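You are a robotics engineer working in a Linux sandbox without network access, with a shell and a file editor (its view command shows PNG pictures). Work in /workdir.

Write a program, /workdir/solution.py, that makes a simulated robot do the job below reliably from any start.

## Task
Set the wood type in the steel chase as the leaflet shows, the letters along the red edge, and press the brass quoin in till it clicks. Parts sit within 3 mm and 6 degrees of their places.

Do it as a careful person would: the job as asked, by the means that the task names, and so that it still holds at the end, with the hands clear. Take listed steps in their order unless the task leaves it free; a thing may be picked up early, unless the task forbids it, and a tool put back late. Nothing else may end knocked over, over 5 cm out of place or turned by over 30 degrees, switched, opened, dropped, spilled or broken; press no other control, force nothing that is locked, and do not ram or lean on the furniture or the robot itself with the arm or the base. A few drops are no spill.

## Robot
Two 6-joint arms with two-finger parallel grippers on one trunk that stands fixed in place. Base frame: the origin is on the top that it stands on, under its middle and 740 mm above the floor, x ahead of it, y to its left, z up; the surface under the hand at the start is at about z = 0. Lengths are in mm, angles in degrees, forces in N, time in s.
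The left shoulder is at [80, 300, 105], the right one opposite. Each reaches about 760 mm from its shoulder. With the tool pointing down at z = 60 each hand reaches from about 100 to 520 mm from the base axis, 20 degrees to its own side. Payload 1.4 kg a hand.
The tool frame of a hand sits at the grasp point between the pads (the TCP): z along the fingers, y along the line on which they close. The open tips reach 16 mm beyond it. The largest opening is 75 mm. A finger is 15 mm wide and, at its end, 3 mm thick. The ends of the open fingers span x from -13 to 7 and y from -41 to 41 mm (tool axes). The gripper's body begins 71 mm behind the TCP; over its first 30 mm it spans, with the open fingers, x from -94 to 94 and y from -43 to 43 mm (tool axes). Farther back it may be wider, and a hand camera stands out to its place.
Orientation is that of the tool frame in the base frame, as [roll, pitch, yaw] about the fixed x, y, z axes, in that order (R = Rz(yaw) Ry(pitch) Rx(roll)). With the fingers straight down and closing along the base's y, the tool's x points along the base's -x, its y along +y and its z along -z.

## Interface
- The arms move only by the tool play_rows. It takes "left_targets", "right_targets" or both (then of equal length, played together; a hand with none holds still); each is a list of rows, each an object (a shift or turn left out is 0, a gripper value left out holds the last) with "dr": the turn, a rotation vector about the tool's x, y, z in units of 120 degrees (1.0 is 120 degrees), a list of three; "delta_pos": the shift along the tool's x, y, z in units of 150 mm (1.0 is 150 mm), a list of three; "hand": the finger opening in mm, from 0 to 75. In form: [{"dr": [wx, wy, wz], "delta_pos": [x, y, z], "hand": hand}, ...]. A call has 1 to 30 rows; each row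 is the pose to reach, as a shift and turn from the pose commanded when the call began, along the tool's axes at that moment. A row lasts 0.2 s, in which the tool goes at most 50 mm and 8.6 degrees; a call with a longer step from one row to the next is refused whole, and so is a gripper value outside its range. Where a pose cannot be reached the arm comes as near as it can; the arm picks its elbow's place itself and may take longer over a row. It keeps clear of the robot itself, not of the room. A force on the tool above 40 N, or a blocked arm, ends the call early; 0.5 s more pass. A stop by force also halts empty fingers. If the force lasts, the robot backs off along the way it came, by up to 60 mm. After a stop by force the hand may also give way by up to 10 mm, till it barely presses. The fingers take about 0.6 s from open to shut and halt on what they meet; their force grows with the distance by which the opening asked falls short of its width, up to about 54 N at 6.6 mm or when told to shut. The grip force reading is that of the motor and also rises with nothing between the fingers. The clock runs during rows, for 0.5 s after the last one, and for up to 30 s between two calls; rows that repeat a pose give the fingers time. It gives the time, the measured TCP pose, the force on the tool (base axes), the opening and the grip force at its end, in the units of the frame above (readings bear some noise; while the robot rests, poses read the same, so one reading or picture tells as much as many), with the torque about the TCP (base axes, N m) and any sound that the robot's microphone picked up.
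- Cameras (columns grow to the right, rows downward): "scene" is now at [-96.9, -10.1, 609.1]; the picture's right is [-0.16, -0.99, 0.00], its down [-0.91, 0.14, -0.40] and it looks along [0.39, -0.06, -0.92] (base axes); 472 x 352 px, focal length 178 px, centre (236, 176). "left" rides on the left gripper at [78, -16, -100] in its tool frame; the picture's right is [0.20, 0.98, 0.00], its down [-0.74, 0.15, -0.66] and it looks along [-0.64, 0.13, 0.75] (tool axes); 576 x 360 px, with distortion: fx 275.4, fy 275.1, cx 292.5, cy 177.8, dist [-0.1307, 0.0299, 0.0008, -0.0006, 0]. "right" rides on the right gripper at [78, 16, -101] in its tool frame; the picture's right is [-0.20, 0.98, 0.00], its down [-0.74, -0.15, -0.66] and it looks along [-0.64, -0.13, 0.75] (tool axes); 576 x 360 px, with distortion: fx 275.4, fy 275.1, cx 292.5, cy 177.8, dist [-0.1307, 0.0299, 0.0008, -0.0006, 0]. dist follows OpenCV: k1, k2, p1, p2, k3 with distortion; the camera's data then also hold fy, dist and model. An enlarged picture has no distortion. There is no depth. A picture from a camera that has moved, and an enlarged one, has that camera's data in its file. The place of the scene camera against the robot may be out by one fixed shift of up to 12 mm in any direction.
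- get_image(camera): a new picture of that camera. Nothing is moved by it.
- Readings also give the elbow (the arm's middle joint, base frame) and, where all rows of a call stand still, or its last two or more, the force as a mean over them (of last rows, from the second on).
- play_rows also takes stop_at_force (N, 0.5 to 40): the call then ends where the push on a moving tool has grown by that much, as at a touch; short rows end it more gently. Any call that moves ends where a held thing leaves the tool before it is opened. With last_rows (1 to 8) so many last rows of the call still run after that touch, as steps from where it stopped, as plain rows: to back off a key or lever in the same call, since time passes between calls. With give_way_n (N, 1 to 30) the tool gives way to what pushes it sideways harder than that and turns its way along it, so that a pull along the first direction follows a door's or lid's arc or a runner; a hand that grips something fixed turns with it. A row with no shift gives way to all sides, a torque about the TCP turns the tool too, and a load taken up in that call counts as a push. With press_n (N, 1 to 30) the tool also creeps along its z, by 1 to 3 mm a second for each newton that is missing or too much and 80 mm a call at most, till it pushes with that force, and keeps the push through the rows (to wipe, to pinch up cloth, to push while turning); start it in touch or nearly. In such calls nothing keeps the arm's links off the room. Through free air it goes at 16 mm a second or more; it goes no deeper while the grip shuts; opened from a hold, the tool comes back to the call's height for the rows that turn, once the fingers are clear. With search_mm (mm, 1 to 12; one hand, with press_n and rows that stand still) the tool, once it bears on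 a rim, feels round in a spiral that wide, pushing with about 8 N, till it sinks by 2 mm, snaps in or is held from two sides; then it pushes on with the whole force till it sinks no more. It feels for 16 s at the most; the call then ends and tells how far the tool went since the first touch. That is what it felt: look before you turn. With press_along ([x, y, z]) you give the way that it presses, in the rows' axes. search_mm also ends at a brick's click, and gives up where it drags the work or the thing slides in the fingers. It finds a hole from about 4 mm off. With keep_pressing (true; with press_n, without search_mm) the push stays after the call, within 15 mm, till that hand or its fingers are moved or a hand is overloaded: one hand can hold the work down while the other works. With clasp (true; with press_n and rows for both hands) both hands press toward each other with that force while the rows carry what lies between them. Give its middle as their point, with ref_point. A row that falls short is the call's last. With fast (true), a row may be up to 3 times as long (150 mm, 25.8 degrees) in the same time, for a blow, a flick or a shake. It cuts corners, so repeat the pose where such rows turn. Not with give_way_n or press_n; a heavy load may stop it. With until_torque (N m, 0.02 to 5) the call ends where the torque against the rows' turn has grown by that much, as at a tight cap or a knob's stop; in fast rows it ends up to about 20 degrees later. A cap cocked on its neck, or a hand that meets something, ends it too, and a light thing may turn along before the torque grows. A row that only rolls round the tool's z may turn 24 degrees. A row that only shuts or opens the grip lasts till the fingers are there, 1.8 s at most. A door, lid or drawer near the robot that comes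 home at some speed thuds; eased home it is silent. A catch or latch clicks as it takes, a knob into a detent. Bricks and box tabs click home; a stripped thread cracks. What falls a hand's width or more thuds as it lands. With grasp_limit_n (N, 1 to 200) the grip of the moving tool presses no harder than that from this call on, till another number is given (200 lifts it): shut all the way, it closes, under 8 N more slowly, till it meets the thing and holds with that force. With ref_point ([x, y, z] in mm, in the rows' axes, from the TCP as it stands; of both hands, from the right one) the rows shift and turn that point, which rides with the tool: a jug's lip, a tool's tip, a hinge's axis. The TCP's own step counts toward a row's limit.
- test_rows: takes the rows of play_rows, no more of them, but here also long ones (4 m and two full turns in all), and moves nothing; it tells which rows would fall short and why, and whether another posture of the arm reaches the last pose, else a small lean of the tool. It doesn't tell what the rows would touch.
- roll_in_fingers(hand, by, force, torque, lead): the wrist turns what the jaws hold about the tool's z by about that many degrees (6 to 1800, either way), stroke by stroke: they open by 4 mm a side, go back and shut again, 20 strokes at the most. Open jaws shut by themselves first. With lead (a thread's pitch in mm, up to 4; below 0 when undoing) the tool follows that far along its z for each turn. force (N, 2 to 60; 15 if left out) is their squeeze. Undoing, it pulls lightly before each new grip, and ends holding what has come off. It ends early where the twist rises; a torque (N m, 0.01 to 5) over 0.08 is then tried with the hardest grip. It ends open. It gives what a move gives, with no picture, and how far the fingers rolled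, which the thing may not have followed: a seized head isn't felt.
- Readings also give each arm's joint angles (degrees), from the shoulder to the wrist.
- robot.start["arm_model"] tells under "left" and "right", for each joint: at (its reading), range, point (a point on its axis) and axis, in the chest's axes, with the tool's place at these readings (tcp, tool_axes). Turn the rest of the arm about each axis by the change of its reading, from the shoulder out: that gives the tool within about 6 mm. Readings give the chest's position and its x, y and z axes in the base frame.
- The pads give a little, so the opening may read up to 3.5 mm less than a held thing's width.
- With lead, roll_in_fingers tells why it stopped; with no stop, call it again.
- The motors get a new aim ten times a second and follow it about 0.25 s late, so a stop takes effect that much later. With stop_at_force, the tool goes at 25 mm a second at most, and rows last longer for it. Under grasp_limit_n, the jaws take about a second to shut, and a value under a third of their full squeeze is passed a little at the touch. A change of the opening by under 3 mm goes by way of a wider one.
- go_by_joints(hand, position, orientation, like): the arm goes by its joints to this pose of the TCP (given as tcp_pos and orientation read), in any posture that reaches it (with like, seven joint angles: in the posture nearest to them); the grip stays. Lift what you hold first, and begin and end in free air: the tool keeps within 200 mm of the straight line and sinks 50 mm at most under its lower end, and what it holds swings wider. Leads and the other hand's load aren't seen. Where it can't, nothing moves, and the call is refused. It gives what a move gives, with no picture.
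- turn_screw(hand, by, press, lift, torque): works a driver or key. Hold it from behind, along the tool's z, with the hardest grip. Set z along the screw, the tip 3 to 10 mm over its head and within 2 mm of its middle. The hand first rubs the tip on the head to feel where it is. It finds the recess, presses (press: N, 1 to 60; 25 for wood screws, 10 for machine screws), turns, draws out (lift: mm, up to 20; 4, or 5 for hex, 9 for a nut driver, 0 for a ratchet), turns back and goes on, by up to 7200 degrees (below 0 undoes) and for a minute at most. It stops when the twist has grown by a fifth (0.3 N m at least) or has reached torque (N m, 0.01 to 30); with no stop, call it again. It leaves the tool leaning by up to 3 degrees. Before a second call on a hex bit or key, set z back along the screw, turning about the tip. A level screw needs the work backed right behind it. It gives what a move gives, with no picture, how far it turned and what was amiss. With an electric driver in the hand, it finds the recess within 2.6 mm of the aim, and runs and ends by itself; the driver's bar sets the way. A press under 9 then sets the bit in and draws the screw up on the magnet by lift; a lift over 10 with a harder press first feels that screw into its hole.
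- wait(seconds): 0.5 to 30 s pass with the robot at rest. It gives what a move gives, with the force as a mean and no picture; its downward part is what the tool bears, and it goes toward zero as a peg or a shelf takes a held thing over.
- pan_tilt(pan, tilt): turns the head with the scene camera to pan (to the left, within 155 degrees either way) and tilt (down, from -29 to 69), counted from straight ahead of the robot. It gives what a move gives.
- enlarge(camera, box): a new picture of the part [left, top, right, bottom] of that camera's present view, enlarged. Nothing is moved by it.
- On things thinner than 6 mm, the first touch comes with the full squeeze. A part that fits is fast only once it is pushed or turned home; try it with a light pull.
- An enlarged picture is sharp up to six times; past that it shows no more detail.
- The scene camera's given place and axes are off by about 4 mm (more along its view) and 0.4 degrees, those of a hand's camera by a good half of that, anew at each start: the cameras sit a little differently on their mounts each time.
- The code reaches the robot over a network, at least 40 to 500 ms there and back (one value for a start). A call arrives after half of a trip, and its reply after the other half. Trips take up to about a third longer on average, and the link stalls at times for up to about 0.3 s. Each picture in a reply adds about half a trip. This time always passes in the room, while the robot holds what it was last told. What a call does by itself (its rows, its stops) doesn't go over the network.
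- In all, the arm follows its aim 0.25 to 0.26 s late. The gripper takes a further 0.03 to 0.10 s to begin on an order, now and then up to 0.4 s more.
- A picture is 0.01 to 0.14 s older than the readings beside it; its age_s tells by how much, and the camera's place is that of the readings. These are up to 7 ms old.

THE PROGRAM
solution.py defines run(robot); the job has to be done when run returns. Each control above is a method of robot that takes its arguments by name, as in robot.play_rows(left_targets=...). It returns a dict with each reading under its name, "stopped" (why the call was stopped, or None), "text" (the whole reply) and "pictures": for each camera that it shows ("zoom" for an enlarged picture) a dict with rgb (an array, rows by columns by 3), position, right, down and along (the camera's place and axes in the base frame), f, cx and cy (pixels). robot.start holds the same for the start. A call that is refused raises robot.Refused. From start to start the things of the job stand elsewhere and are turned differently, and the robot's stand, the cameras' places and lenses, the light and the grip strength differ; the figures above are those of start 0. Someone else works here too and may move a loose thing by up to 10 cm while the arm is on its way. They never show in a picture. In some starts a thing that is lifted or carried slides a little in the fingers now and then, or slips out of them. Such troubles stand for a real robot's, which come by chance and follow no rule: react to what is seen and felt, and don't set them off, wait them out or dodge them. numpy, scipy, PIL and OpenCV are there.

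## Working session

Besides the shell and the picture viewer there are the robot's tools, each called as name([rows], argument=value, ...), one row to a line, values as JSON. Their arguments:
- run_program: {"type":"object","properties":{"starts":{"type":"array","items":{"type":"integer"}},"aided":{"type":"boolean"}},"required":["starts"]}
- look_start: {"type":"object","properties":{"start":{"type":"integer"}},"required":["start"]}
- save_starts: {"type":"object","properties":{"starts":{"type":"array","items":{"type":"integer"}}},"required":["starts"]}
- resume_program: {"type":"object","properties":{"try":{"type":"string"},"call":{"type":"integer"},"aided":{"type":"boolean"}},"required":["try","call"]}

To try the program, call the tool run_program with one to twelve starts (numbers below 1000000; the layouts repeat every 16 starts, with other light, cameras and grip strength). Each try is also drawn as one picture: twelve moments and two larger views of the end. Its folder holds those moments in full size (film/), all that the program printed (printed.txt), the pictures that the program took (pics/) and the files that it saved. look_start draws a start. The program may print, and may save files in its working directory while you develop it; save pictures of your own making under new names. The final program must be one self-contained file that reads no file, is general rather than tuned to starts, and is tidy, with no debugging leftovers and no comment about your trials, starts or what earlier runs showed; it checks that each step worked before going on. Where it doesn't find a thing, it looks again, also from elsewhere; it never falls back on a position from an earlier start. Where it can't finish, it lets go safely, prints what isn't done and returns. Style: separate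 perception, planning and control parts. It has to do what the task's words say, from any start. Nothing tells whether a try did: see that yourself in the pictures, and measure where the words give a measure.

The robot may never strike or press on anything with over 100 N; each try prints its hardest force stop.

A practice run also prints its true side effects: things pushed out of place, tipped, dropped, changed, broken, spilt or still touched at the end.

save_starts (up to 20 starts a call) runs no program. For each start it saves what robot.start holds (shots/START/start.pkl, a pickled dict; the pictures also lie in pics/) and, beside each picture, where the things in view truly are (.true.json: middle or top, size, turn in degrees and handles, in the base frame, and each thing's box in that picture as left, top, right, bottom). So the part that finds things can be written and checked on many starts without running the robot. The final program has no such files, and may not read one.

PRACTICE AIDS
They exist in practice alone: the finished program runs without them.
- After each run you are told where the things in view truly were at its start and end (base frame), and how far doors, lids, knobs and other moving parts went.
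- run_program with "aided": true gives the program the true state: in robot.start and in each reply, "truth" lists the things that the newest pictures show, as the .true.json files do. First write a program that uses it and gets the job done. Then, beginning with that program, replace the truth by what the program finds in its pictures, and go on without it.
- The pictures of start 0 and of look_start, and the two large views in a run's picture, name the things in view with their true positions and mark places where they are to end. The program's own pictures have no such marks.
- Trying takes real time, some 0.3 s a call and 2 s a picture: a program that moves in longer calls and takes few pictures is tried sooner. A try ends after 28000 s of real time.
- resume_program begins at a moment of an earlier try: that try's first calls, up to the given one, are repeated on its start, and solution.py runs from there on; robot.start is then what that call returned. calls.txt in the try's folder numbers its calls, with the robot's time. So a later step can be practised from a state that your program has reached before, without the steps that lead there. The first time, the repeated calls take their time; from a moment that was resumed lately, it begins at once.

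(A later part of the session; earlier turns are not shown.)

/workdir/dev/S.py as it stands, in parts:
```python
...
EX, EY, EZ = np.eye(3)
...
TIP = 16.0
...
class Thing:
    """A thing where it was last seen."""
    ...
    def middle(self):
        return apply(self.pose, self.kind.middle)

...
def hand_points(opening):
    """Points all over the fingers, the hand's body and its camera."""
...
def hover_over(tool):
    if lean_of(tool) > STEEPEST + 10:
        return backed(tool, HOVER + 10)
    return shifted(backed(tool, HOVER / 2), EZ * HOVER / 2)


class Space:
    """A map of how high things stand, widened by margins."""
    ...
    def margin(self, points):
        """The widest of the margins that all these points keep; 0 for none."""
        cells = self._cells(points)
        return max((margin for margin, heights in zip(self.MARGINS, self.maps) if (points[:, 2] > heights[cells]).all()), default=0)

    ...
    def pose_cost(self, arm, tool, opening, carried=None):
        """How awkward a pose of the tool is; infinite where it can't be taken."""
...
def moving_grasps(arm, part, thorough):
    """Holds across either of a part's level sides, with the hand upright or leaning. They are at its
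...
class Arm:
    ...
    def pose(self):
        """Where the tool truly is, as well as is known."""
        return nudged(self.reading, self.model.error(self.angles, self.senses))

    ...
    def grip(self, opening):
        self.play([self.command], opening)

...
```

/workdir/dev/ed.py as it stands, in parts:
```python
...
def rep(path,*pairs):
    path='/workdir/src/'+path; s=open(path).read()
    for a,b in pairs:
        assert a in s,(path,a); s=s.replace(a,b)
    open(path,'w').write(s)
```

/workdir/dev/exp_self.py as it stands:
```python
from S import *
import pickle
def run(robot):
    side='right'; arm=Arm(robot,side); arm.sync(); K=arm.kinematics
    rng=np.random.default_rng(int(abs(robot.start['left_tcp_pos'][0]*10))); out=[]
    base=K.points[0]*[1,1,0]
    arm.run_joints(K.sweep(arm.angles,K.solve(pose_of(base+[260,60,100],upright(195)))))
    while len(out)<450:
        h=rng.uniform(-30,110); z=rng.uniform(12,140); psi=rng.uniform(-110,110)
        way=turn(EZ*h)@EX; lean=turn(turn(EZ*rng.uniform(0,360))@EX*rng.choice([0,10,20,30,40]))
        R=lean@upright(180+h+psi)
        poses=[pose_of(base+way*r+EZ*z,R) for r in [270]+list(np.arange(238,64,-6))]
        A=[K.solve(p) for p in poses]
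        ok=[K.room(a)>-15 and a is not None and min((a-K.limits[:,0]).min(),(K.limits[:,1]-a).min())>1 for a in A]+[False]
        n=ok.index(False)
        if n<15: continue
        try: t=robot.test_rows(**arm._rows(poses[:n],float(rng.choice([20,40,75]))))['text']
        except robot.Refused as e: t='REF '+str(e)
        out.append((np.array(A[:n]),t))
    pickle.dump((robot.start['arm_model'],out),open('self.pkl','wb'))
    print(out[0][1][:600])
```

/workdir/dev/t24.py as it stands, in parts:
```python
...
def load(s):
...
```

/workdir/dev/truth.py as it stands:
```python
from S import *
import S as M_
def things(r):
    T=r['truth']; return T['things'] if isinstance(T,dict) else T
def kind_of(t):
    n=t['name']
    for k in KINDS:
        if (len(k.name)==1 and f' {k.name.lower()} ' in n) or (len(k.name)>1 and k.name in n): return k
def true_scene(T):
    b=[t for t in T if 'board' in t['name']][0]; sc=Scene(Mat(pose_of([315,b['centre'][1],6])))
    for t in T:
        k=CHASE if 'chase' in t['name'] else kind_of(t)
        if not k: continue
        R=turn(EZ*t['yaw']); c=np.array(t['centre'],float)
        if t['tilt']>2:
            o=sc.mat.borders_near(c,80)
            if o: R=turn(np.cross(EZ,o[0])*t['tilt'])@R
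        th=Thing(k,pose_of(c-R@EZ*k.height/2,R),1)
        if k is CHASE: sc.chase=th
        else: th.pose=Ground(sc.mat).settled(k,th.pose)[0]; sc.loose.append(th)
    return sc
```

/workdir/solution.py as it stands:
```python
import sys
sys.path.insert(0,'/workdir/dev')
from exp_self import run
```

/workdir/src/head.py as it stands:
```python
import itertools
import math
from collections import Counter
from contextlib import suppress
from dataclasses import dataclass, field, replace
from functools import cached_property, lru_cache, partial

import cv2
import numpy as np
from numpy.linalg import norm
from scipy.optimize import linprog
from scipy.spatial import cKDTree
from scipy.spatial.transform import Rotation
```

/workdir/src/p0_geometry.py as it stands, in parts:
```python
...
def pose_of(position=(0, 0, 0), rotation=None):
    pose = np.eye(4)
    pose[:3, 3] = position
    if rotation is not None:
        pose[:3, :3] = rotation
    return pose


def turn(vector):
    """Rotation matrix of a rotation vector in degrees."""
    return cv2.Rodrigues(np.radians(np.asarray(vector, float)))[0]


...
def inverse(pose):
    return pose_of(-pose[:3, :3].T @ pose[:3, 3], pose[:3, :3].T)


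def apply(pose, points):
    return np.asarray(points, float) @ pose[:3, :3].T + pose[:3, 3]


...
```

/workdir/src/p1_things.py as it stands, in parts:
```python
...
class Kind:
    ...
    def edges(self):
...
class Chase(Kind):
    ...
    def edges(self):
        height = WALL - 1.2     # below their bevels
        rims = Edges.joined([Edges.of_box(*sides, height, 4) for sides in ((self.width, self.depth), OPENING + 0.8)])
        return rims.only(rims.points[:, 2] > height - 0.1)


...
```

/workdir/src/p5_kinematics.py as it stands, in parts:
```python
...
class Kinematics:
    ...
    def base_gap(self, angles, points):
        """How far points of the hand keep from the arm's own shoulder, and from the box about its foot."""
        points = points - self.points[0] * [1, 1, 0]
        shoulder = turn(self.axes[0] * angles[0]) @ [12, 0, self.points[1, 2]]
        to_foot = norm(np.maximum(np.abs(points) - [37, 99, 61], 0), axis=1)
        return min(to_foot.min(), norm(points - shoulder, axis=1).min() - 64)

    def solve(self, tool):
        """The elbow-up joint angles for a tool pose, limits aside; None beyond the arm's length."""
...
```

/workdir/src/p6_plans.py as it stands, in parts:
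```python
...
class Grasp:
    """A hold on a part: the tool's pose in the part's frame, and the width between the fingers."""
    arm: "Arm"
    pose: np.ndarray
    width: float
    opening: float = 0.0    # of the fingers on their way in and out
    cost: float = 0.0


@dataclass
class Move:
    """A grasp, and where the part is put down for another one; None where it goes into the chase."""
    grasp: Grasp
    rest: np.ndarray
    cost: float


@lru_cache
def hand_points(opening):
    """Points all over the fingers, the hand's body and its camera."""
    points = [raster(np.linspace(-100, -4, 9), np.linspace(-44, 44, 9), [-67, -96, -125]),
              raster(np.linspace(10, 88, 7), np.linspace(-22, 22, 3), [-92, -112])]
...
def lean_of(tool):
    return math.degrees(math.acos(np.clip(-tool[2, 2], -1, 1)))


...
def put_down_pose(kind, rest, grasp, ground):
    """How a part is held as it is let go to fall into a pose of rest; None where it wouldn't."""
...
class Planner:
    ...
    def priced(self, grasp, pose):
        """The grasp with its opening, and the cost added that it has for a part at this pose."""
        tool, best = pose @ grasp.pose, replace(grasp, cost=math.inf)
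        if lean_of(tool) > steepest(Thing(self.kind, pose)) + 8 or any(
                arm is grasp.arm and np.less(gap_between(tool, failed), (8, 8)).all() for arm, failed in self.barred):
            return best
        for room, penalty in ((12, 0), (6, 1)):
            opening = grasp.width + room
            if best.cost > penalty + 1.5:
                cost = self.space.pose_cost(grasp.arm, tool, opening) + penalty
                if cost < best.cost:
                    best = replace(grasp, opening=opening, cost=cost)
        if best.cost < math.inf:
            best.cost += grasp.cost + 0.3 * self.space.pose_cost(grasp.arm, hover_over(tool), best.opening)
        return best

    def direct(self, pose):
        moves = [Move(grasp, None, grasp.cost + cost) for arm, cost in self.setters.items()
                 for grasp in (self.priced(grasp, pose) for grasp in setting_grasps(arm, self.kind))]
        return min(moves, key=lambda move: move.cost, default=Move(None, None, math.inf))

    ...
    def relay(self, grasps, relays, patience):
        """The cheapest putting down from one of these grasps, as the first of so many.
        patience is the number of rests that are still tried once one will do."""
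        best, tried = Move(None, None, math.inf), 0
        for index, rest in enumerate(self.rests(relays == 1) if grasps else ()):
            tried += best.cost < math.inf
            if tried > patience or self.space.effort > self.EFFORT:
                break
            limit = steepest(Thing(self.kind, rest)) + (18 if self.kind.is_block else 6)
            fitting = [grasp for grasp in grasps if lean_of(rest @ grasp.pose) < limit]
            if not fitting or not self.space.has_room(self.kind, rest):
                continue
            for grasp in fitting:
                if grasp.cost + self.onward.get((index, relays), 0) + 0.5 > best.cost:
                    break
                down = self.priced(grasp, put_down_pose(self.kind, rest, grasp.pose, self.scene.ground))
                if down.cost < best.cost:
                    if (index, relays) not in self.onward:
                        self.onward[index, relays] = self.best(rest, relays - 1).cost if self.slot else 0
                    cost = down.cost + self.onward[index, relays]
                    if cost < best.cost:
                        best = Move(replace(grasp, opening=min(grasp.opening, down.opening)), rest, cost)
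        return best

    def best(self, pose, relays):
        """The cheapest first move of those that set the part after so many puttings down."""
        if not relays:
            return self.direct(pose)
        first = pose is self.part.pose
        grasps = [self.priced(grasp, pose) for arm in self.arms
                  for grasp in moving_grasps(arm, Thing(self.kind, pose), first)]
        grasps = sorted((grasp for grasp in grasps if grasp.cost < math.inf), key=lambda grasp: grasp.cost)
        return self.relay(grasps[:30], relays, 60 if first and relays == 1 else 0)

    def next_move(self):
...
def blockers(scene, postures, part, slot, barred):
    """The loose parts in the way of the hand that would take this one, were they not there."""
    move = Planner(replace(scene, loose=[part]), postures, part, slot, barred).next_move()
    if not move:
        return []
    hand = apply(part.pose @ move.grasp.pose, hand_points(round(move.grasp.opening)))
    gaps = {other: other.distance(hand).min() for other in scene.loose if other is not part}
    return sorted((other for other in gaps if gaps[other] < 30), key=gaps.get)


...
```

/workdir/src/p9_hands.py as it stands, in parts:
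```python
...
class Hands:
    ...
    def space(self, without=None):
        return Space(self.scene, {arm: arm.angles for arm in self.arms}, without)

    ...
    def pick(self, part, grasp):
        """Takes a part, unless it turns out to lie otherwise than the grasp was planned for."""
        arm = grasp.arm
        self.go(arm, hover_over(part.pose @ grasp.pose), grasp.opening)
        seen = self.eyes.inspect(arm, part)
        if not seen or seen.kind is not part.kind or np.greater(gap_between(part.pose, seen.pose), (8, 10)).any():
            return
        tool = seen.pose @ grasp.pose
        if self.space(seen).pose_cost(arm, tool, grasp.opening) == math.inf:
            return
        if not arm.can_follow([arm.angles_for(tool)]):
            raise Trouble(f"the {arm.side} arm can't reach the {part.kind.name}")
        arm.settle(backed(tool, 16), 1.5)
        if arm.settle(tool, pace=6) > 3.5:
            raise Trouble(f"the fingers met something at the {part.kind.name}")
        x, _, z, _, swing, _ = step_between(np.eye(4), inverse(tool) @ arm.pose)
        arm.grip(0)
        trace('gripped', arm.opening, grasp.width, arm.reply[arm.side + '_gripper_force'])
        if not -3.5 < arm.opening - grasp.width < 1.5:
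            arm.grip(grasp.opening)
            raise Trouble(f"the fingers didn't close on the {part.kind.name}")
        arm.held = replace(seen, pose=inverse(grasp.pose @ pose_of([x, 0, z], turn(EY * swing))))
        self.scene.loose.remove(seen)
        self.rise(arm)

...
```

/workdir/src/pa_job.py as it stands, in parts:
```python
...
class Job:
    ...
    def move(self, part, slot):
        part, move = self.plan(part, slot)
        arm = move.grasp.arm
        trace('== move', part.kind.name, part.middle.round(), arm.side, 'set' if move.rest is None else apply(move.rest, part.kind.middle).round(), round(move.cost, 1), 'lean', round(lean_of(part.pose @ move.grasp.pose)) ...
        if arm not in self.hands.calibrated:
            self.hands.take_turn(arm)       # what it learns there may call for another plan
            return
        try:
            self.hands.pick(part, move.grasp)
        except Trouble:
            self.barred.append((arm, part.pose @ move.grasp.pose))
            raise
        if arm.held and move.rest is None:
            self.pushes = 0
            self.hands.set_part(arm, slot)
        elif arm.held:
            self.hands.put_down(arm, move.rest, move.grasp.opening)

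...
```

```bash
cd /workdir; cat dev/stub.sh dev/build.py dev/dbg.py dev/t32.py dev/ck.py dev/ed.py dev/m.py
```

```text
#!/bin/bash
# dev/stub.sh [checkpoint]
cd /workdir; python3 dev/build.py
CK=None; [ -n "$1" ] && CK="'/workdir/$1'"
printf "import sys\nsys.path.insert(0,'/workdir/dev')\nimport dbg\ndef run(robot): dbg.main(robot,$CK,${2:-None})\n" > solution.py
import glob,sys,re
def source():
    return '\n\n\n'.join(open(f).read().strip('\n') for f in ['/workdir/src/head.py']+sorted(glob.glob('/workdir/src/p*.py')))+'\n'
if __name__=='__main__':
    s=source(); open('/workdir/dev/S.py','w').write(s+'\ndef trace(*a,**k): pass\nKINDS=list(dict.fromkeys(PARTS))\n')
    if len(sys.argv)>1: open('/workdir/solution.py','w').write(re.sub(r'(?m)^ *trace\(.*\n','',s))
import S, cv2, numpy as np, os, time, pickle, traceback
np.set_printoptions(suppress=True,linewidth=200,precision=2)
N=[0]; R=[None]
def overlay(view,things):
    im=np.clip(view.rgb[...,::-1],0,255).astype(np.uint8).copy(); im[~view.clear]=(im[~view.clear]*[.8,.8,1]).astype(np.uint8)
    for th in things:
        for p in view.project(S.edges_in(view,th.kind,th.pose).points):
            if abs(p).max()<5000: cv2.circle(im,tuple(np.round(p).astype(int).tolist()),1,(0,255,0),-1)
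    return im
def trace(*a,pic=None):
    tag=''
    if pic:
        N[0]+=1; os.makedirs('dbg',exist_ok=True); tag=f'#{N[0]}'
        cv2.imwrite(f'dbg/{N[0]:03d}.jpg',overlay(*pic))
        v=pic[0]; w=object.__new__(S.View); w.__dict__={k:x for k,x in v.__dict__.items() if k not in('colours','tones','raw_tones','blue')}; w.rgb=np.clip(v.rgb,0,255).astype(np.uint8)
        sc=R[0].job.scene if R[0] and R[0].job else None
        pickle.dump((a,w,[(t.kind.name,t.pose) for t in pic[1]],sc and (sc.mat.pose,[(t.kind.name,t.pose,t.score) for t in sc.things],len(sc.placed))),open(f'dbg/{N[0]:03d}.pkl','wb'))
    with open('trace.txt','a') as f: print(f'[{R[0].n}]' if R[0] else '',*a,tag,file=f)
class Count:
    def __init__(s,r): s.r=r; s.n=0; s.start=r.start; s.Refused=r.Refused; s.job=None; s.truth=None; R[0]=s
    def __getattr__(s,k):
        if k.startswith('__'): raise AttributeError(k)
        f=getattr(s.r,k)
        def g(**a):
            s.n+=1; r=f(**a); s.last=r
            if r.get('truth'): s.truth=r['truth']
            if 'time_s' in r: s.t=r['time_s']
            import re
            m=re.search(r'(?im)^.*(heard).*$',r.get('text',''))
            if m: trace('SOUND',m.group(0)[:200])
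            return r
        return g
KI={k.name:k for k in S.KINDS+[S.CHASE]}
class P(pickle.Pickler):
    def persistent_id(s,o):
        if isinstance(o,Count): return 'robot'
        if isinstance(o,S.Kind): return o.name
class U(pickle.Unpickler):
    def persistent_load(s,i): return R[0] if i=='robot' else KI[i]
_step=S.Job.step
def step(self):
    R[0].job=self; os.makedirs('ck',exist_ok=True)
    for a in self.arms: a.reply={k:v for k,v in a.reply.items() if k!='pictures'}
    with open(f'ck/{R[0].n}.pkl','wb') as f: P(f).dump(self)
    return _step(self)
S.Job.step=step
S.trace=trace
def drops(p,kinds,seed):
    """emulate slips: let go somewhere in a carry"""
    rng=np.random.default_rng(seed); rj=S.Arm.run_joints; tv=S.Hands._travel; st={'n':0,'last':None}
    def travel(self,arm,target,opening=None):
        if arm.held and (not kinds or arm.held.kind.name in kinds) and st.get(arm.held.kind.name,0)<st.get('max',1) and rng.random()<p:
            st[arm.held.kind.name]=st.get(arm.held.kind.name,0)+1; st['last']=arm
        return tv(self,arm,target,opening)
    def run_joints(self,path,free=True,opening=None):
        if st['last'] is not self: return rj(self,path,free,opening)
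        st['last']=None; path=list(path); k=int(rng.integers(1,len(path)+2)); path=(path+[path[-1]]*3)[:k+2]
        cm=[self.kinematics.forward(a+self.bias) for a in path][:28]
        rows=self._rows(cm,None); L=rows[self.side+'_targets']
        for r in L[min(k,len(L))-1:]: r['hand']=self.opening+12
        self.robot.play_rows(**rows); self.command=cm[-1]; self.aim=self.goal=path[len(cm)-1]
        trace('DROP',self.held.kind.name,k,len(path))
        self.play([self.command],0)
    S.Hands._travel=travel; S.Arm.run_joints=run_joints
def main(robot,ck=None,drop=None):
    if drop: drops(*drop,int(abs(robot.start['left_tcp_pos'][0]*10+robot.start['right_tcp_pos'][2]*1000)))
    robot=Count(robot); t0=time.process_time()
    try:
        if ck:
            job=U(open(ck,'rb')).load(); robot.n=int(os.path.basename(ck)[:-4]); job.steps-=1
            sync=S.Arm.sync; cnt=[0]
            def skip(self):
                cnt[0]+=1
                if cnt[0]>2: sync(self)
            S.Job.take_stock=lambda s:None
            S.Arm.sync=skip; job.run()
        else: S.run(robot)
    except Exception: print(traceback.format_exc()[-1500:]); trace(traceback.format_exc())
    import resource; print('calls',robot.n,'cpu',round(time.process_time()-t0),'MB',resource.getrusage(0).ru_maxrss//1024)
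from t24 import *
def plan(sc,PP,p,slot):
    def movers():
        yield p,slot
        yield from ((o,None) for o in blockers(sc,PP[1],p,slot,[]))
    for mover,goal in movers():
        for i,post in enumerate(PP):
            m=Planner(sc,post,mover,goal).next_move()
            if m: return mover,m,i
    return None,None,None
def solve(sc,PP,p,slot):
    txt=slot.kind.name+':'
    for _ in range(7):
        mover,m,i=plan(sc,PP,p,slot)
        if not m: return txt+f'FAIL{p.middle}'
        txt+=('' if mover is p else f'[{mover.kind.name}]')+'w'*i+f"{m.grasp.arm.side[0].upper()}{lean_of(mover.pose@m.grasp.pose):.0f}({m.cost:.0f})"
        if m.rest is None: return txt
        mover.pose=m.rest
        if mover.tilt>45: txt+='E' if mover.is_on_end else 's'
    return txt+'LOOP'
if __name__=='__main__':
  if sys.argv[1]=='plain':
    for s in map(int,sys.argv[2:]):
        sc,A,PP=load(s); out=[]; t0=time.time()
        for slot in SLOTS:
            P=[p for p in sc.loose if p.kind is slot.kind]
            if not P: continue
            out.append(solve(sc,PP,P[0],slot)); sc.loose.remove(P[0])
        print(s,f'{time.time()-t0:.0f}s',' '.join(out),flush=True)
  else:
    rng=np.random.default_rng(int(sys.argv[2]))
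    for n in range(int(sys.argv[3])):
        s=int(rng.integers(16)); sc,A,PP=load(s)
        k=int(rng.choice([6,10,11,11] if sys.argv[1]=='long' else [0,1,2,4,5,7,8,9])); slot=SLOTS[k]
        for sl in SLOTS[:k]:
            P=[p for p in sc.loose if p.kind is sl.kind]
            if P: sc.loose.remove(P[0])
            sc.placed.append(Thing(sl.kind,sc.chase.pose@sl.pose,1))
        P=[p for p in sc.loose if p.kind is slot.kind]
        if not P: continue
        p=P[0]
        for _ in range(100):
            side=int(rng.integers(1,4 if not p.kind.is_block else 6)); R_=turn(EZ*rng.uniform(0,360))@SIDES[side]
            spot=apply(sc.mat.pose,[rng.uniform(-140,120),rng.uniform(-380,380),0])
            p.pose=sc.ground.settled(p.kind,pose_of(spot+EZ*15-R_@p.kind.middle,R_))[0]
            if all(o.distance(apply(p.pose,p.kind.edges.points)).min()>2 for o in sc.around(p)): break
        t0=time.time(); m0=p.middle
        print(s,m0,'side',side,solve(sc,PP,p,slot),f'{time.time()-t0:.0f}s',flush=True)
import sys,glob,os; sys.path.insert(0,'/workdir/dev')
import dbg; from S import *
def load(f): return dbg.U(open(f,'rb')).load()
if __name__=='__main__':
    for f in sorted(glob.glob(f'/workdir/runs/{sys.argv[1]}/ck/*.pkl'),key=lambda f:int(os.path.basename(f)[:-4]))[:int(sys.argv[2])]:
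        j=load(f); a=j.hands.active
        if a: print(os.path.basename(f),a.side,a.bias,a.band,(a.aim-a.angles),a.senses)
def sub(path,a,b,new):
    path='/workdir/src/'+path; s=open(path).read(); i=s.index(a); j=s.index(b,i) if b else len(s); open(path,'w').write(s[:i]+new+s[j:])
def rep(path,*pairs):
    path='/workdir/src/'+path; s=open(path).read()
    for a,b in pairs:
        assert a in s,(path,a); s=s.replace(a,b)
    open(path,'w').write(s)
import sys,cv2
from mont import mont
d=sys.argv[1]; ims=[cv2.resize(im,(576,round(im.shape[0]*576/im.shape[1]))) if len(sys.argv)>3 else im for n in sys.argv[2:] for im in [cv2.imread(f'/workdir/runs/{d}/dbg/{int(n):03d}.jpg')]]
H=max(i.shape[0] for i in ims); ims=[cv2.copyMakeBorder(i,0,H-i.shape[0],0,0,cv2.BORDER_CONSTANT) for i in ims]
mont(ims,min(2,len(ims)),'/workdir/pics/a.png',1)
```

```bash
cd /workdir; cat dev/t24.py | head -40; cat dev/t39.py; python3 dev/build.py; cd dev; time python3 t32.py plain 13
```

```text
import pickle,json,glob,time,sys
from truth import *
np.set_printoptions(suppress=True,linewidth=160,precision=1)
class R: pass
def load(s):
    r=R(); r.start=pickle.load(open(f'/workdir/shots/{s}/start.pkl','rb')); T={}
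    for f in glob.glob(f'/workdir/shots/{s}/pics/*.true.json'):
        t=json.load(open(f)); t=t['things'] if isinstance(t,dict) else t
        for x in t: T[tuple(x['centre'])]=x
    sc=true_scene(list(T.values())); A=[Arm(r,h) for h in ('left','right')]; y0=sc.mat.pose[1,3]
    P=[{a:a.kinematics.folded(sg*w if sg*y0>50 or w>40 else 0) for a,sg in zip(A,(1,-1))} for w in (30,75)]
    return sc,A,P
from t24 import *
# coverage of first grasps near the robot, on an empty table
sc,A,PP=load(3); sc.loose=[]; rng=np.random.default_rng(0); kinds=[S,Y,WORD,STRIP]
im=np.full((560,1300,3),255,np.uint8); res=Counter(); t0=time.time()
sp=Space(sc,PP[1]); N=int(sys.argv[1])
for n in range(N):
    k=kinds[n%4]; spot=np.array([rng.uniform(20,175),rng.uniform(-420,0),20]); yaw=rng.uniform(0,360)
    p=Thing(k,sc.ground.settled(k,pose_of(spot,turn(EZ*yaw)))[0],1); P=apply(p.pose,k.edges.points)
    if norm(P[:,:2],axis=1).min()<60 or ((np.abs(P[:,:2]-[60,-300])-[48,110]).max(1)<0).any(): continue
    pl=object.__new__(Planner); pl.kind=k; pl.space=sp; pl.barred=()
    ok=[g for arm in A for g in (pl.priced(g,p.pose) for g in moving_grasps(arm,p,True)) if g.cost<math.inf]
    res[k.name,bool(ok)]+=1
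    q=lambda p:(int(30-p[1]*2.9),int(540-p[0]*2.9))
    cv2.line(im,q(apply(p.pose,[-k.width/4,0,0])),q(apply(p.pose,[k.width/4,0,0])),(0,0,255) if not ok else (0,160,0) if len(ok)>2 else (0,200,255),2)
cv2.rectangle(im,q([20,-195]),q([100,-405]),(0,0,0)); cv2.circle(im,q([0,0]),145,(0,0,0)); cv2.imwrite('/workdir/pics/a.png',im); print(sorted(res.items()),time.time()-t0)
13 12s Y:L0(6)L0(2) K:L0(7)L0(2) O:R0(3) O:L0(2) P:R10(7)R0(2) S:R0(6)R0(2) strip:FAIL[ 31. 152.   9.] bat:L10(7)L0(2) word:L10(7)L0(2) pumpkin:R0(3) strip:R0(2) quoin:L0(2)
real	0m12.546s
user	0m12.472s
sys	0m0.118s
```

```bash
cd /workdir/dev; cat > t40.py <<'EOF'
from t24 import *
sc,A,PP=load(13)
p=[p for p in sc.loose if p.kind is STRIP and p.middle[0]<50][0]
print(p.pose, [ (o.kind.name,o.middle) for o in sc.loose if o is not p and norm(o.middle-p.middle)<200])
sp=Space(sc,PP[1],p); arm=A[0]
for g in moving_grasps(arm,p,True):
    tool=p.pose@g.pose; ang=arm.kinematics.solve(tool)
    if ang is None: continue
    room=arm.kinematics.room(ang)
    if room<-3: continue
    H=apply(tool,hand_points(round(g.width+6)))
    m=sp.margin(H); tb=arm.kinematics.base_gap(ang,apply(tool,hand_points(75)))
    balls=arm.kinematics.balls(ang); links=balls[balls[:,4]>0,:3]; skin=(links[:,None]+BALL*balls[balls[:,4]>0,3,None,None]).reshape(-1,3)
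    def pole(P): 
        r=norm(P[:,:2],axis=1); return np.min(r-np.where(P[:,2]<48,62,np.where(P[:,2]<120,46,31)))
    if tb>-12 and pole(H)>-12: print(tool[:3,3],'x',tool[:3,0],'z',tool[:3,2],'room %.0f margin %d base %.1f pole %.1f skin %d %.1f'%(room,m,tb,pole(H),sp.margin(skin),pole(skin)),ang)
EOF
python3 t40.py
```

```text
[[ -0.1  -1.    0.   31. ]
 [  1.   -0.1   0.  152. ]
 [  0.    0.    1.    0. ]
 [  0.    0.    0.    1. ]] [('Y', array([125.,  36.,  10.])), ('K', array([219., 166.,  16.]))]
[ 29.  180.7  26.2] x [-0.1  0.9  0.3] z [-0.   0.3 -0.9] room 24 margin 0 base 3.7 pole -4.5 skin 0 -17.8 [ 96.4   1.9 133.4  64.5  86.5   9.8]
[ 29.  180.7  29.8] x [-0.1  0.9  0.3] z [-0.   0.3 -0.9] room 23 margin 0 base 5.7 pole -4.5 skin 0 -17.8 [ 96.4   1.4 132.9  65.4  86.5   9.8]
[ 30.5 158.9  26.4] x [-0.1  1.   0.2] z [-0.   0.2 -1. ] room 29 margin 0 base 0.4 pole -4.7 skin 0 -15.3 [ 96.6  -4.  134.3  59.5  88.2  10.4]
[ 30.5 158.9  30. ] x [-0.1  1.   0.2] z [-0.   0.2 -1. ] room 28 margin 0 base 2.0 pole -4.7 skin 0 -15.3 [ 96.6  -4.4 133.8  60.4  88.2  10.4]
[ 32.5 131.2  23.1] x [-0.   0.7 -0.7] z [ 0.  -0.7 -0.7] room 4 margin 12 base -6.6 pole 55.0 skin 12 101.5 [112.2 -61.7 166.2  33.6 108.2  19.2]
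[ 32.5 131.2  26.7] x [-0.   0.7 -0.7] z [ 0.  -0.7 -0.7] room 5 margin 12 base -8.9 pole 55.0 skin 12 101.5 [112.2 -61.7 165.4  34.4 108.2  19.2]
```

```bash
cd /workdir/dev; cat > t40.py <<'EOF'
from t24 import *
sc,A,PP=load(13)
p=[p for p in sc.loose if p.kind is STRIP and p.middle[0]<50][0]
sp=Space(sc,PP[1],p); arm=A[0]
for skew in (-40,-30,-20,20,30,40):
 for g in moving_grasps(arm,p,True):
    tool=p.pose@g.pose; pinch=pose_of(apply(tool,[-4,0,TIP-4])); tool=pinch@pose_of(rotation=turn(EZ*skew))@inverse(pinch)@tool
    ang=arm.kinematics.solve(tool)
    if ang is None: continue
    room=arm.kinematics.room(ang)
    if room<-3: continue
    H=apply(tool,hand_points(round(g.width+6+.45*abs(skew))))
    m=sp.margin(H); tb=arm.kinematics.base_gap(ang,apply(tool,hand_points(75)))
    balls=arm.kinematics.balls(ang); links=balls[balls[:,4]>0,:3]; skin=(links[:,None]+BALL*balls[balls[:,4]>0,3,None,None]).reshape(-1,3)
    def pole(P): 
        r=norm(P[:,:2],axis=1); return np.min(r-np.where(P[:,2]<48,62,np.where(P[:,2]<120,46,31)))
    if tb>0 and pole(H)>0 and pole(skin)>-3: print(skew,tool[:3,3],'x',tool[:3,0],'z',tool[:3,2],'room %.0f margin %d base %.1f pole %.1f skin %d %.1f'%(room,m,tb,pole(H),sp.margin(skin),pole(skin)),ang, sp.pose_cost(arm,hover_over(tool),25))
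EOF
python3 t40.py
```

```text
-40 [ 38.2 121.9  26.2] x [ 0.6  0.8 -0.3] z [-0.2 -0.3 -0.9] room 23 margin 2 base 0.2 pole 15.3 skin 12 34.4 [ 94.5 -26.3 147.   42.1  79.7 -30. ] 3.4718272215828905
-40 [ 38.2 121.9  29.8] x [ 0.6  0.8 -0.3] z [-0.2 -0.3 -0.9] room 24 margin 6 base 0.1 pole 19.1 skin 12 34.4 [ 94.5 -26.6 146.3  43.1  79.7 -30. ] 3.0782616836395102
-40 [ 28.8 180.7  26.2] x [0.6 0.8 0.3] z [ 0.2  0.3 -0.9] room 24 margin 0 base 3.5 pole 1.1 skin 2 5.7 [114.2   1.6 133.6  64.4  94.  -11.2] inf
-40 [ 28.8 180.7  29.8] x [0.6 0.8 0.3] z [ 0.2  0.3 -0.9] room 23 margin 0 base 5.6 pole 1.1 skin 2 5.7 [114.2   1.2 133.1  65.3  94.  -11.2] inf
20 [ 30.4 122.7  26.2] x [-0.4  0.9 -0.3] z [ 0.1 -0.3 -0.9] room 23 margin 2 base 9.0 pole 6.2 skin 12 25.1 [102.5 -25.8 146.6  42.8 101.7  34.8] 1.9792705194671392
20 [ 30.4 122.7  29.8] x [-0.4  0.9 -0.3] z [ 0.1 -0.3 -0.9] room 24 margin 2 base 8.9 pole 13.2 skin 12 25.1 [102.5 -26.1 145.9  43.8 101.7  34.8] 1.8931152298765919
20 [ 30.9 155.7  26.2] x [-0.4  0.9  0.3] z [-0.1  0.3 -0.9] room 24 margin 0 base 17.9 pole 1.6 skin 2 8.0 [ 87.4   4.8 130.1  63.8  82.8  20.2] 3.0015972034228247
20 [ 30.9 155.7  29.8] x [-0.4  0.9  0.3] z [-0.1  0.3 -0.9] room 23 margin 0 base 17.9 pole 1.6 skin 2 8.0 [ 87.4   4.4 129.6  64.7  82.8  20.2] 3.034931664819007
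20 [ 29.1 128.2  24.4] x [-0.3  0.7 -0.6] z [ 0.3 -0.6 -0.8] room 13 margin 12 base 11.3 pole 44.7 skin 12 81.0 [118.1 -41.1 157.4  38.1 119.1  45.3] 4.30192578458974
20 [ 29.1 128.2  28. ] x [-0.3  0.7 -0.6] z [ 0.3 -0.6 -0.8] room 13 margin 12 base 10.6 pole 44.7 skin 12 81.0 [118.1 -41.4 156.6  39.1 119.1  45.3] 4.224072914463115
20 [ 29.9 158.8  26.4] x [-0.4  0.9  0.2] z [-0.1  0.2 -1. ] room 29 margin 2 base 9.3 pole 5.1 skin 2 3.0 [ 90.3  -5.9 136.   59.   85.9  23.9] 2.80008290541563
20 [ 29.9 158.8  30. ] x [-0.4  0.9  0.2] z [-0.1  0.2 -1. ] room 28 margin 2 base 10.8 pole 5.1 skin 2 3.0 [ 90.3  -6.3 135.4  60.   85.9  23.9] 2.818590426208416
20 [ 29.7 125.5  25.6] x [-0.4  0.8 -0.5] z [ 0.2 -0.4 -0.9] room 18 margin 12 base 9.1 pole 27.5 skin 12 52.4 [109.3 -34.  152.2  39.9 109.4  39.5] 3.195870910856322
20 [ 29.7 125.5  29.2] x [-0.4  0.8 -0.5] z [ 0.2 -0.4 -0.9] room 19 margin 12 base 8.0 pole 27.5 skin 12 52.4 [109.3 -34.3 151.5  40.9 109.4  39.5] 3.166883017694585
20 [ 28.6 130.2  23.1] x [-0.3  0.6 -0.7] z [ 0.3 -0.6 -0.7] room 9 margin 12 base 2.7 pole 48.6 skin 12 94.4 [126.3 -45.  161.   37.6 127.9  51.1] 5.246279422868855
20 [ 28.6 130.2  26.7] x [-0.3  0.6 -0.7] z [ 0.3 -0.6 -0.7] room 10 margin 12 base 4.2 pole 48.6 skin 12 94.4 [126.3 -45.3 160.2  38.7 127.9  51.1] 5.443844371697176
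30 [ 28.3 161.3  26. ] x [-0.6  0.8  0. ] z [ 0.  0. -1.] room 28 margin 12 base 2.7 pole 26.0 skin 12 25.0 [ 92.4 -17.7 142.4  55.3  90.   36.4] 1.992156629286479
30 [ 28.3 161.3  29.6] x [-0.6  0.8  0. ] z [ 0.  0. -1.] room 28 margin 12 base 4.0 pole 26.0 skin 12 25.0 [ 92.4 -18.  141.7  56.3  90.   36.4] 1.9699219901090619
30 [ 29.2 122.   26.2] x [-0.5  0.8 -0.3] z [ 0.2 -0.3 -0.9] room 24 margin 2 base 27.1 pole 8.5 skin 12 21.8 [103.5 -24.2 145.6  44.8 104.6  45.7] 1.2425536476843584
30 [ 29.2 122.   29.8] x [-0.5  0.8 -0.3] z [ 0.2 -0.3 -0.9] room 25 margin 6 base 28.1 pole 14.5 skin 12 21.8 [103.5 -24.5 144.9  45.8 104.6  45.7] 1.2357500772617036
30 [ 30.9 155.8  26.2] x [-0.5  0.8  0.3] z [-0.2  0.3 -0.9] room 25 margin 6 base 12.7 pole 22.8 skin 12 26.5 [ 83.5   3.1 131.9  62.9  80.9  26.1] 1.9504446657854877
30 [ 30.9 155.8  29.8] x [-0.5  0.8  0.3] z [-0.2  0.3 -0.9] room 24 margin 12 base 12.7 pole 22.8 skin 12 26.5 [ 83.5   2.6 131.4  63.9  80.9  26.1] 1.9792712451425276
30 [ 27.4 127.3  24.4] x [-0.4  0.7 -0.6] z [ 0.3 -0.5 -0.8] room 16 margin 12 base 7.8 pole 41.2 skin 12 76.9 [121.2 -34.4 154.2  42.  124.   59.6] 2.269792916901115
30 [ 27.4 127.3  28. ] x [-0.4  0.7 -0.6] z [ 0.3 -0.5 -0.8] room 16 margin 12 base 11.0 pole 41.2 skin 12 76.9 [121.2 -34.7 153.5  43.  124.   59.6] 2.254546048385636
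30 [ 33.2 150.7  24.4] x [-0.4  0.7  0.6] z [-0.3  0.5 -0.8] room 16 margin 2 base 15.0 pole 5.9 skin 12 24.0 [ 79.3  21.6 122.   72.   75.9  18.8] 3.1503378703833813
30 [ 33.2 150.7  28. ] x [-0.4  0.7  0.6] z [-0.3  0.5 -0.8] room 15 margin 2 base 15.0 pole 5.9 skin 12 24.0 [ 79.3  21.1 121.8  72.8  75.9  18.8] 3.388524275285588
30 [ 30.3 119.1  26.4] x [-0.6  0.8 -0.2] z [ 0.1 -0.1 -1. ] room 30 margin 0 base 34.6 pole 2.0 skin 2 4.7 [ 96.5 -15.9 140.   48.2  96.5  40. ] 0.9651363261228456
30 [ 30.3 119.1  30. ] x [-0.6  0.8 -0.2] z [ 0.1 -0.1 -1. ] room 31 margin 0 base 34.6 pole 2.0 skin 2 4.7 [ 96.5 -16.2 139.3  49.2  96.5  40. ] 0.9583983065257857
30 [ 29.6 158.6  26.4] x [-0.6  0.8  0.2] z [-0.1  0.1 -1. ] room 29 margin 12 base 10.4 pole 23.2 skin 12 16.8 [ 87.2  -7.4 137.3  58.7  84.8  30.8] 1.8354885101239244
30 [ 32.7 113.7  26.4] x [-0.6  0.8  0.2] z [-0.1  0.1 -1. ] room 30 margin 0 base 53.9 pole 0.8 skin 0 1.7 [ 87.    2.6 127.7  58.2  84.9  30.6] 2.208261786603114
30 [ 29.6 158.6  30. ] x [-0.6  0.8  0.2] z [-0.1  0.1 -1. ] room 28 margin 12 base 10.8 pole 23.2 skin 12 16.8 [ 87.2  -7.8 136.7  59.7  84.8  30.8] 1.853554618695856
30 [ 32.7 113.7  30. ] x [-0.6  0.8  0.2] z [-0.1  0.1 -1. ] room 29 margin 0 base 54.8 pole 0.8 skin 0 1.7 [ 87.    2.2 127.2  59.1  84.9  30.6] 1.2236699788611267
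30 [ 28.2 124.7  25.6] x [-0.5  0.7 -0.5] z [ 0.3 -0.4 -0.9] room 20 margin 12 base 18.7 pole 28.0 skin 12 48.1 [111.6 -30.4 150.2  42.8 113.6  51.9] 1.5985952354272028
30 [ 28.2 124.7  29.2] x [-0.5  0.7 -0.5] z [ 0.3 -0.4 -0.9] room 21 margin 12 base 19.3 pole 28.0 skin 12 48.1 [111.6 -30.7 149.5  43.8 113.6  51.9] 1.5869376117418952
30 [ 32.1 153.2  25.6] x [-0.5  0.7  0.5] z [-0.3  0.4 -0.9] room 21 margin 2 base 13.7 pole 6.3 skin 12 26.0 [ 81.1  12.4 127.   67.3  78.1  22.3] 2.291077885685308
30 [ 32.1 153.2  29.2] x [-0.5  0.7  0.5] z [-0.3  0.4 -0.9] room 20 margin 2 base 13.7 pole 6.3 skin 12 26.0 [ 81.1  11.9 126.6  68.1  78.1  22.3] 2.350753669011281
30 [ 26.9 129.3  26.7] x [-0.4  0.6 -0.7] z [ 0.4 -0.6 -0.7] room 14 margin 12 base 3.4 pole 44.8 skin 12 89.4 [129.5 -35.5 156.1  43.5 132.7  67.3] 2.9939241979250966
30 [ 34.1 148.8  23.1] x [-0.4  0.6  0.7] z [-0.4  0.6 -0.7] room 12 margin 0 base 16.1 pole 5.5 skin 12 16.2 [ 78.3  28.7 118.3  75.8  74.5  16.1] inf
30 [ 34.1 148.8  26.7] x [-0.4  0.6  0.7] z [-0.4  0.6 -0.7] room 11 margin 2 base 16.1 pole 5.5 skin 12 16.2 [ 78.3  28.1 118.1  76.6  74.5  16.1] inf
40 [ 35.9 118.2  26. ] x [ 0.7 -0.7  0. ] z [ 0.  0. -1.] room 2 margin 12 base 4.3 pole 34.5 skin 12 36.2 [ 110.   -21.8  145.    56.8   90.  -116. ] inf
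40 [ 35.9 118.2  29.6] x [ 0.7 -0.7  0. ] z [ 0.  0. -1.] room 2 margin 12 base 6.8 pole 34.5 skin 12 36.2 [ 110.   -22.1  144.3   57.8   90.  -116. ] inf
40 [ 30.9 116.   26. ] x [-0.7  0.7  0. ] z [ 0.  0. -1.] room 35 margin 6 base 39.1 pole 12.9 skin 0 0.6 [ 89.7  -7.8 134.9  52.8  90.   43.7] inf
40 [ 30.9 116.   29.6] x [-0.7  0.7  0. ] z [ 0.  0. -1.] room 34 margin 12 base 40.3 pole 12.9 skin 0 0.6 [ 89.7  -8.1 134.4  53.8  90.   43.7] inf
40 [ 28.1 121.2  26.2] x [-0.7  0.7 -0.3] z [ 0.2 -0.2 -0.9] room 26 margin 12 base 22.2 pole 14.9 skin 12 18.3 [104.4 -22.3 144.3  47.2 106.9  56.7] 1.1843086765546
40 [ 28.1 121.2  29.8] x [-0.7  0.7 -0.3] z [ 0.2 -0.2 -0.9] room 26 margin 12 base 23.4 pole 17.3 skin 12 18.3 [104.4 -22.6 143.6  48.2 106.9  56.7] 1.18278126453263
40 [ 31.  155.8  26.2] x [-0.7  0.7  0.3] z [-0.2  0.2 -0.9] room 26 margin 12 base 8.4 pole 36.1 skin 12 43.4 [ 79.7   0.9 134.1  61.9  79.1  32.1] 2.254250758847383
40 [ 34.1 110.9  26.2] x [-0.7  0.7  0.3] z [-0.2  0.2 -0.9] room 25 margin 0 base 53.3 pole 3.4 skin 12 17.5 [ 80.8  10.1 123.8  62.8  78.8  33.1] 1.5102215134713874
40 [ 31.  155.8  29.8] x [-0.7  0.7  0.3] z [-0.2  0.2 -0.9] room 25 margin 12 base 8.4 pole 36.1 skin 12 43.4 [ 79.7   0.4 133.6  62.8  79.1  32.1] 2.2774867570979325
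40 [ 34.1 110.9  29.8] x [-0.7  0.7  0.3] z [-0.2  0.2 -0.9] room 24 margin 2 base 53.3 pole 3.8 skin 12 17.5 [ 80.8   9.7 123.3  63.6  78.8  33.1] 1.536869349376683
40 [ 26.  126.1  24.4] x [-0.5  0.6 -0.6] z [ 0.4 -0.4 -0.8] room 19 margin 12 base 6.7 pole 38.1 skin 12 72.1 [123.  -27.4 150.6  46.8 126.9  73.6] 2.2085249410348986
40 [ 26.  126.1  28. ] x [-0.5  0.6 -0.6] z [ 0.4 -0.4 -0.8] room 20 margin 12 base 8.0 pole 38.1 skin 12 72.1 [123.  -27.8 149.9  47.9 126.9  73.6] 2.2095807239755683
40 [ 33.8 151.2  24.4] x [-0.5  0.6  0.6] z [-0.4  0.4 -0.8] room 18 margin 6 base 10.7 pole 23.4 skin 12 42.6 [ 74.5  19.4 125.1  70.   72.9  23.1] 3.019952064728352
40 [ 33.8 151.2  28. ] x [-0.5  0.6  0.6] z [-0.4  0.4 -0.8] room 17 margin 6 base 10.7 pole 23.5 skin 12 42.6 [ 74.5  18.8 124.8  70.8  72.9  23.1] 3.138895666794552
40 [ 29.5 118.5  26.4] x [-0.7  0.7 -0.2] z [ 0.1 -0.1 -1. ] room 30 margin 12 base 30.9 pole 13.5 skin 2 5.6 [ 96.2 -15.8 139.9  49.5  97.7  49.7] 0.9406700939834913
40 [ 29.5 118.5  30. ] x [-0.7  0.7 -0.2] z [ 0.1 -0.1 -1. ] room 31 margin 12 base 32.1 pole 13.5 skin 2 5.6 [ 96.2 -16.1 139.2  50.4  97.7  49.7] 0.9406142794840775
40 [ 29.4 158.4  26.4] x [-0.7  0.7  0.2] z [-0.1  0.1 -1. ] room 30 margin 12 base 3.9 pole 41.2 skin 12 30.7 [ 84.3  -9.3 138.8  58.3  83.8  37.9] 2.2723783747608337
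40 [ 32.5 113.5  26.4] x [-0.7  0.7  0.2] z [-0.1  0.1 -1. ] room 31 margin 2 base 47.3 pole 8.3 skin 12 15.2 [ 84.6   0.9 129.5  57.5  83.8  38.2] 0.97294793354241
40 [ 29.4 158.4  30. ] x [-0.7  0.7  0.2] z [-0.1  0.1 -1. ] room 29 margin 12 base 3.9 pole 41.2 skin 12 30.7 [ 84.3  -9.7 138.2  59.3  83.8  37.9] 2.2900151226883363
40 [ 32.5 113.5  30. ] x [-0.7  0.7  0.2] z [-0.1  0.1 -1. ] room 30 margin 6 base 47.7 pole 12.3 skin 12 15.2 [ 84.6   0.5 129.   58.4  83.8  38.2] 0.9873929942185413
40 [ 27.  123.6  25.6] x [-0.6  0.6 -0.5] z [ 0.3 -0.3 -0.9] room 22 margin 12 base 14.5 pole 29.7 skin 12 43.6 [113.2 -26.3 147.8  46.3 116.5  64.3] 1.605437047256174
40 [ 27.  123.6  29.2] x [-0.6  0.6 -0.5] z [ 0.3 -0.3 -0.9] room 23 margin 12 base 15.3 pole 29.7 skin 12 43.6 [113.2 -26.6 147.1  47.3 116.5  64.3] 1.6019394164254965
40 [ 32.4 153.5  25.6] x [-0.6  0.6  0.5] z [-0.3  0.3 -0.9] room 22 margin 12 base 9.4 pole 24.6 skin 12 41.9 [ 76.7  10.1 129.6  65.7  75.7  27.4] 2.467022089351533
40 [ 32.4 153.5  29.2] x [-0.6  0.6  0.5] z [-0.3  0.3 -0.9] room 21 margin 12 base 9.4 pole 26.6 skin 12 41.9 [ 76.7   9.6 129.2  66.6  75.7  27.4] 2.507561858970499
40 [ 35.5 108.6  29.2] x [-0.6  0.6  0.5] z [-0.3  0.3 -0.9] room 19 margin 0 base 54.3 pole 0.2 skin 12 23.5 [ 78.2  18.1 118.2  68.9  75.   28.8] 2.081436496952059
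40 [ 25.4 128.   26.7] x [-0.5  0.5 -0.7] z [ 0.5 -0.5 -0.7] room 19 margin 12 base 3.4 pole 41.2 skin 12 83.5 [130.8 -26.1 151.5  49.5 134.8  82.7] 2.818013980306179
40 [ 34.8 149.4  23.1] x [-0.5  0.5  0.7] z [-0.5  0.5 -0.7] room 14 margin 0 base 11.7 pole 22.9 skin 12 35.2 [ 73.2  26.5 121.6  73.6  71.2  19.9] 4.1879278332575485
40 [ 34.8 149.4  26.7] x [-0.5  0.5  0.7] z [-0.5  0.5 -0.7] room 14 margin 2 base 11.7 pole 22.9 skin 12 35.2 [ 73.2  25.9 121.4  74.3  71.2  19.9] inf
```

```bash
cd /workdir/dev; cat > /tmp/e.py <<'EOF'
import sys; sys.path.insert(0,'/workdir/dev')
from ed import *
rep('p6_plans.py',
('''    opening: float = 0.0    # of the fingers on their way in and out
    cost: float = 0.0
''','''    opening: float = 0.0    # of the fingers on their way in and out
    cost: float = 0.0
    skew: float = 0.0       # by which the closing fingers turn the part, where the hand has no room square to it

    @property
    def first_opening(self):
        return min(self.opening + 0.45 * abs(self.skew), 75)

    def tool_at(self, pose):
        """The tool's pose as it takes a part that lies at this pose."""
        tool = pose @ self.pose
        if not self.skew:
            return tool
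        pinch = pose_of(apply(tool, [-4, 0, TIP - 4]))
        return pinch @ pose_of(rotation=turn(EZ * self.skew)) @ inverse(pinch) @ tool
'''),
('''        tool, best = pose @ grasp.pose, replace(grasp, cost=math.inf)
''','''        tool, best = grasp.tool_at(pose), replace(grasp, cost=math.inf)
'''),
('''            return best
        for room, penalty in ((12, 0), (6, 1)):
            opening = grasp.width + room
            if best.cost > penalty + 1.5:
                cost = self.space.pose_cost(grasp.arm, tool, opening) + penalty
                if cost < best.cost:
                    best = replace(grasp, opening=opening, cost=cost)
        if best.cost < math.inf:
            best.cost += grasp.cost + 0.3 * self.space.pose_cost(grasp.arm, hover_over(tool), best.opening)
''','''            return best
        if grasp.skew and not self.space.margin(apply(tool @ inverse(grasp.pose), self.kind.edges.points) + 8 * EZ):
            return best
        for room, penalty in ((12, 0), (6, 1)):
            if best.cost > penalty + 1.5:
                opened = replace(grasp, opening=grasp.width + room)
                opened.cost = self.space.pose_cost(grasp.arm, tool, opened.first_opening) + penalty
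                best = min(best, opened, key=lambda each: each.cost)
        if best.cost < math.inf:
            best.cost += grasp.cost + 0.3 * self.space.pose_cost(grasp.arm, hover_over(tool), best.first_opening)
'''),
('''                down = self.priced(grasp, put_down_pose(''','''                down = self.priced(replace(grasp, skew=0), put_down_pose('''),
('''        first = pose is self.part.pose
        grasps = [self.priced(grasp, pose) for arm in self.arms
                  for grasp in moving_grasps(arm, Thing(self.kind, pose), first)]
        grasps = sorted((grasp for grasp in grasps if grasp.cost < math.inf), key=lambda grasp: grasp.cost)
        return self.relay(grasps[:30], relays, 60 if first and relays == 1 else 0)
''','''        first = pose is self.part.pose
        grasps = self.first_grasps if first else self.grasps(pose, False)
        return self.relay(grasps, relays, 60 if first and relays == 1 else 0)
'''),
('''    def direct(self, pose):
''','''    def grasps(self, pose, thorough, skews=(0,)):
        """The best of the holds by which the part can be moved from a pose."""
        grasps = [self.priced(replace(grasp, skew=skew), pose) for arm in self.arms
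                  for grasp in moving_grasps(arm, Thing(self.kind, pose), thorough) for skew in skews]
        return sorted((grasp for grasp in grasps if grasp.cost < math.inf), key=lambda grasp: grasp.cost)[:30]

    @cached_property
    def first_grasps(self):
        return self.grasps(self.part.pose, True) or self.grasps(self.part.pose, True, (-27, 27))

    def direct(self, pose):
'''),
('''    hand = apply(part.pose @ move.grasp.pose, hand_points(round(move.grasp.opening)))''','''    hand = apply(move.grasp.tool_at(part.pose), hand_points(round(move.grasp.first_opening)))'''),
)
rep('p9_hands.py',
('''hover_over(part.pose @ grasp.pose), grasp.opening)''','''hover_over(grasp.tool_at(part.pose)), grasp.first_opening)'''),
('''        tool = seen.pose @ grasp.pose
        if self.space(seen).pose_cost(arm, tool, grasp.opening)''','''        tool = grasp.tool_at(seen.pose)
        if self.space(seen).pose_cost(arm, tool, grasp.first_opening)'''),
('''            arm.grip(grasp.opening)
            raise''','''            arm.grip(grasp.first_opening)
            raise'''))
rep('pa_job.py',
('''self.barred.append((arm, part.pose @ move.grasp.pose))''','''self.barred.append((arm, move.grasp.tool_at(part.pose)))'''),
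('''round(lean_of(part.pose @ move.grasp.pose)))''','''round(lean_of(part.pose @ move.grasp.pose)), move.grasp.skew)'''))
EOF
python3 /tmp/e.py; cd ..; python3 dev/build.py; cd dev; sed -i 's/({m.cost:.0f})"/({m.cost:.0f})"+"k"*bool(m.grasp.skew)/' t32.py; time python3 t32.py plain 13 0 6 7
```

```text
13 11s Y:L0(6)L0(2) K:L0(7)L0(2) O:R0(3) O:L0(2) P:R10(7)R0(2) S:R0(6)R0(2) strip:L10(8)kL0(2) bat:L10(7)L0(2) word:L10(7)L0(2) pumpkin:R0(3) strip:R0(2) quoin:L0(2)
0 14s Y:R0(6)R0(2) K:L0(7)R0(2) O:R29(11)R0(2) O:R10(6)R0(2) P:L30(10)R0(2) S:R20(7)R0(2) strip:L10(7)R0(2) bat:R0(2) word:L0(7)R0(2) pumpkin:R0(7)R0(2) strip:R0(2) quoin:R0(2)
6 8s K:L0(6)R0(2) O:R0(7)R0(2) P:R0(6)R0(2) S:R0(2) strip:R0(3) bat:R10(6)R0(2) word:L9(6)R0(2) pumpkin:R35(10)R0(2) strip:R0(2) quoin:L20(9)R0(3)
7 7s Y:R0(7)L0(2) K:L10(6)L0(2) O:L0(2) O:L0(2) S:L0(7)L0(2) strip:L10(7)L0(2) bat:L0(7)L0(2) word:L0(2) pumpkin:L0(2) strip:R0(7)L0(2) quoin:L0(2)
real	0m41.200s
user	0m40.494s
sys	0m0.364s
```

```bash
cd /workdir; dev/stub.sh; cat solution.py; df -h /workdir | tail -1; du -sh runs; free -m
```

```text
import sys
sys.path.insert(0,'/workdir/dev')
import dbg
def run(robot): dbg.main(robot,None,None)
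/dev/vda        252G  5.7G   76G   7% /
4.0G	runs
               total        used        free      shared  buff/cache   available
Mem:            3984         352        3485          13         382        3632
Swap:              0           0           0
```

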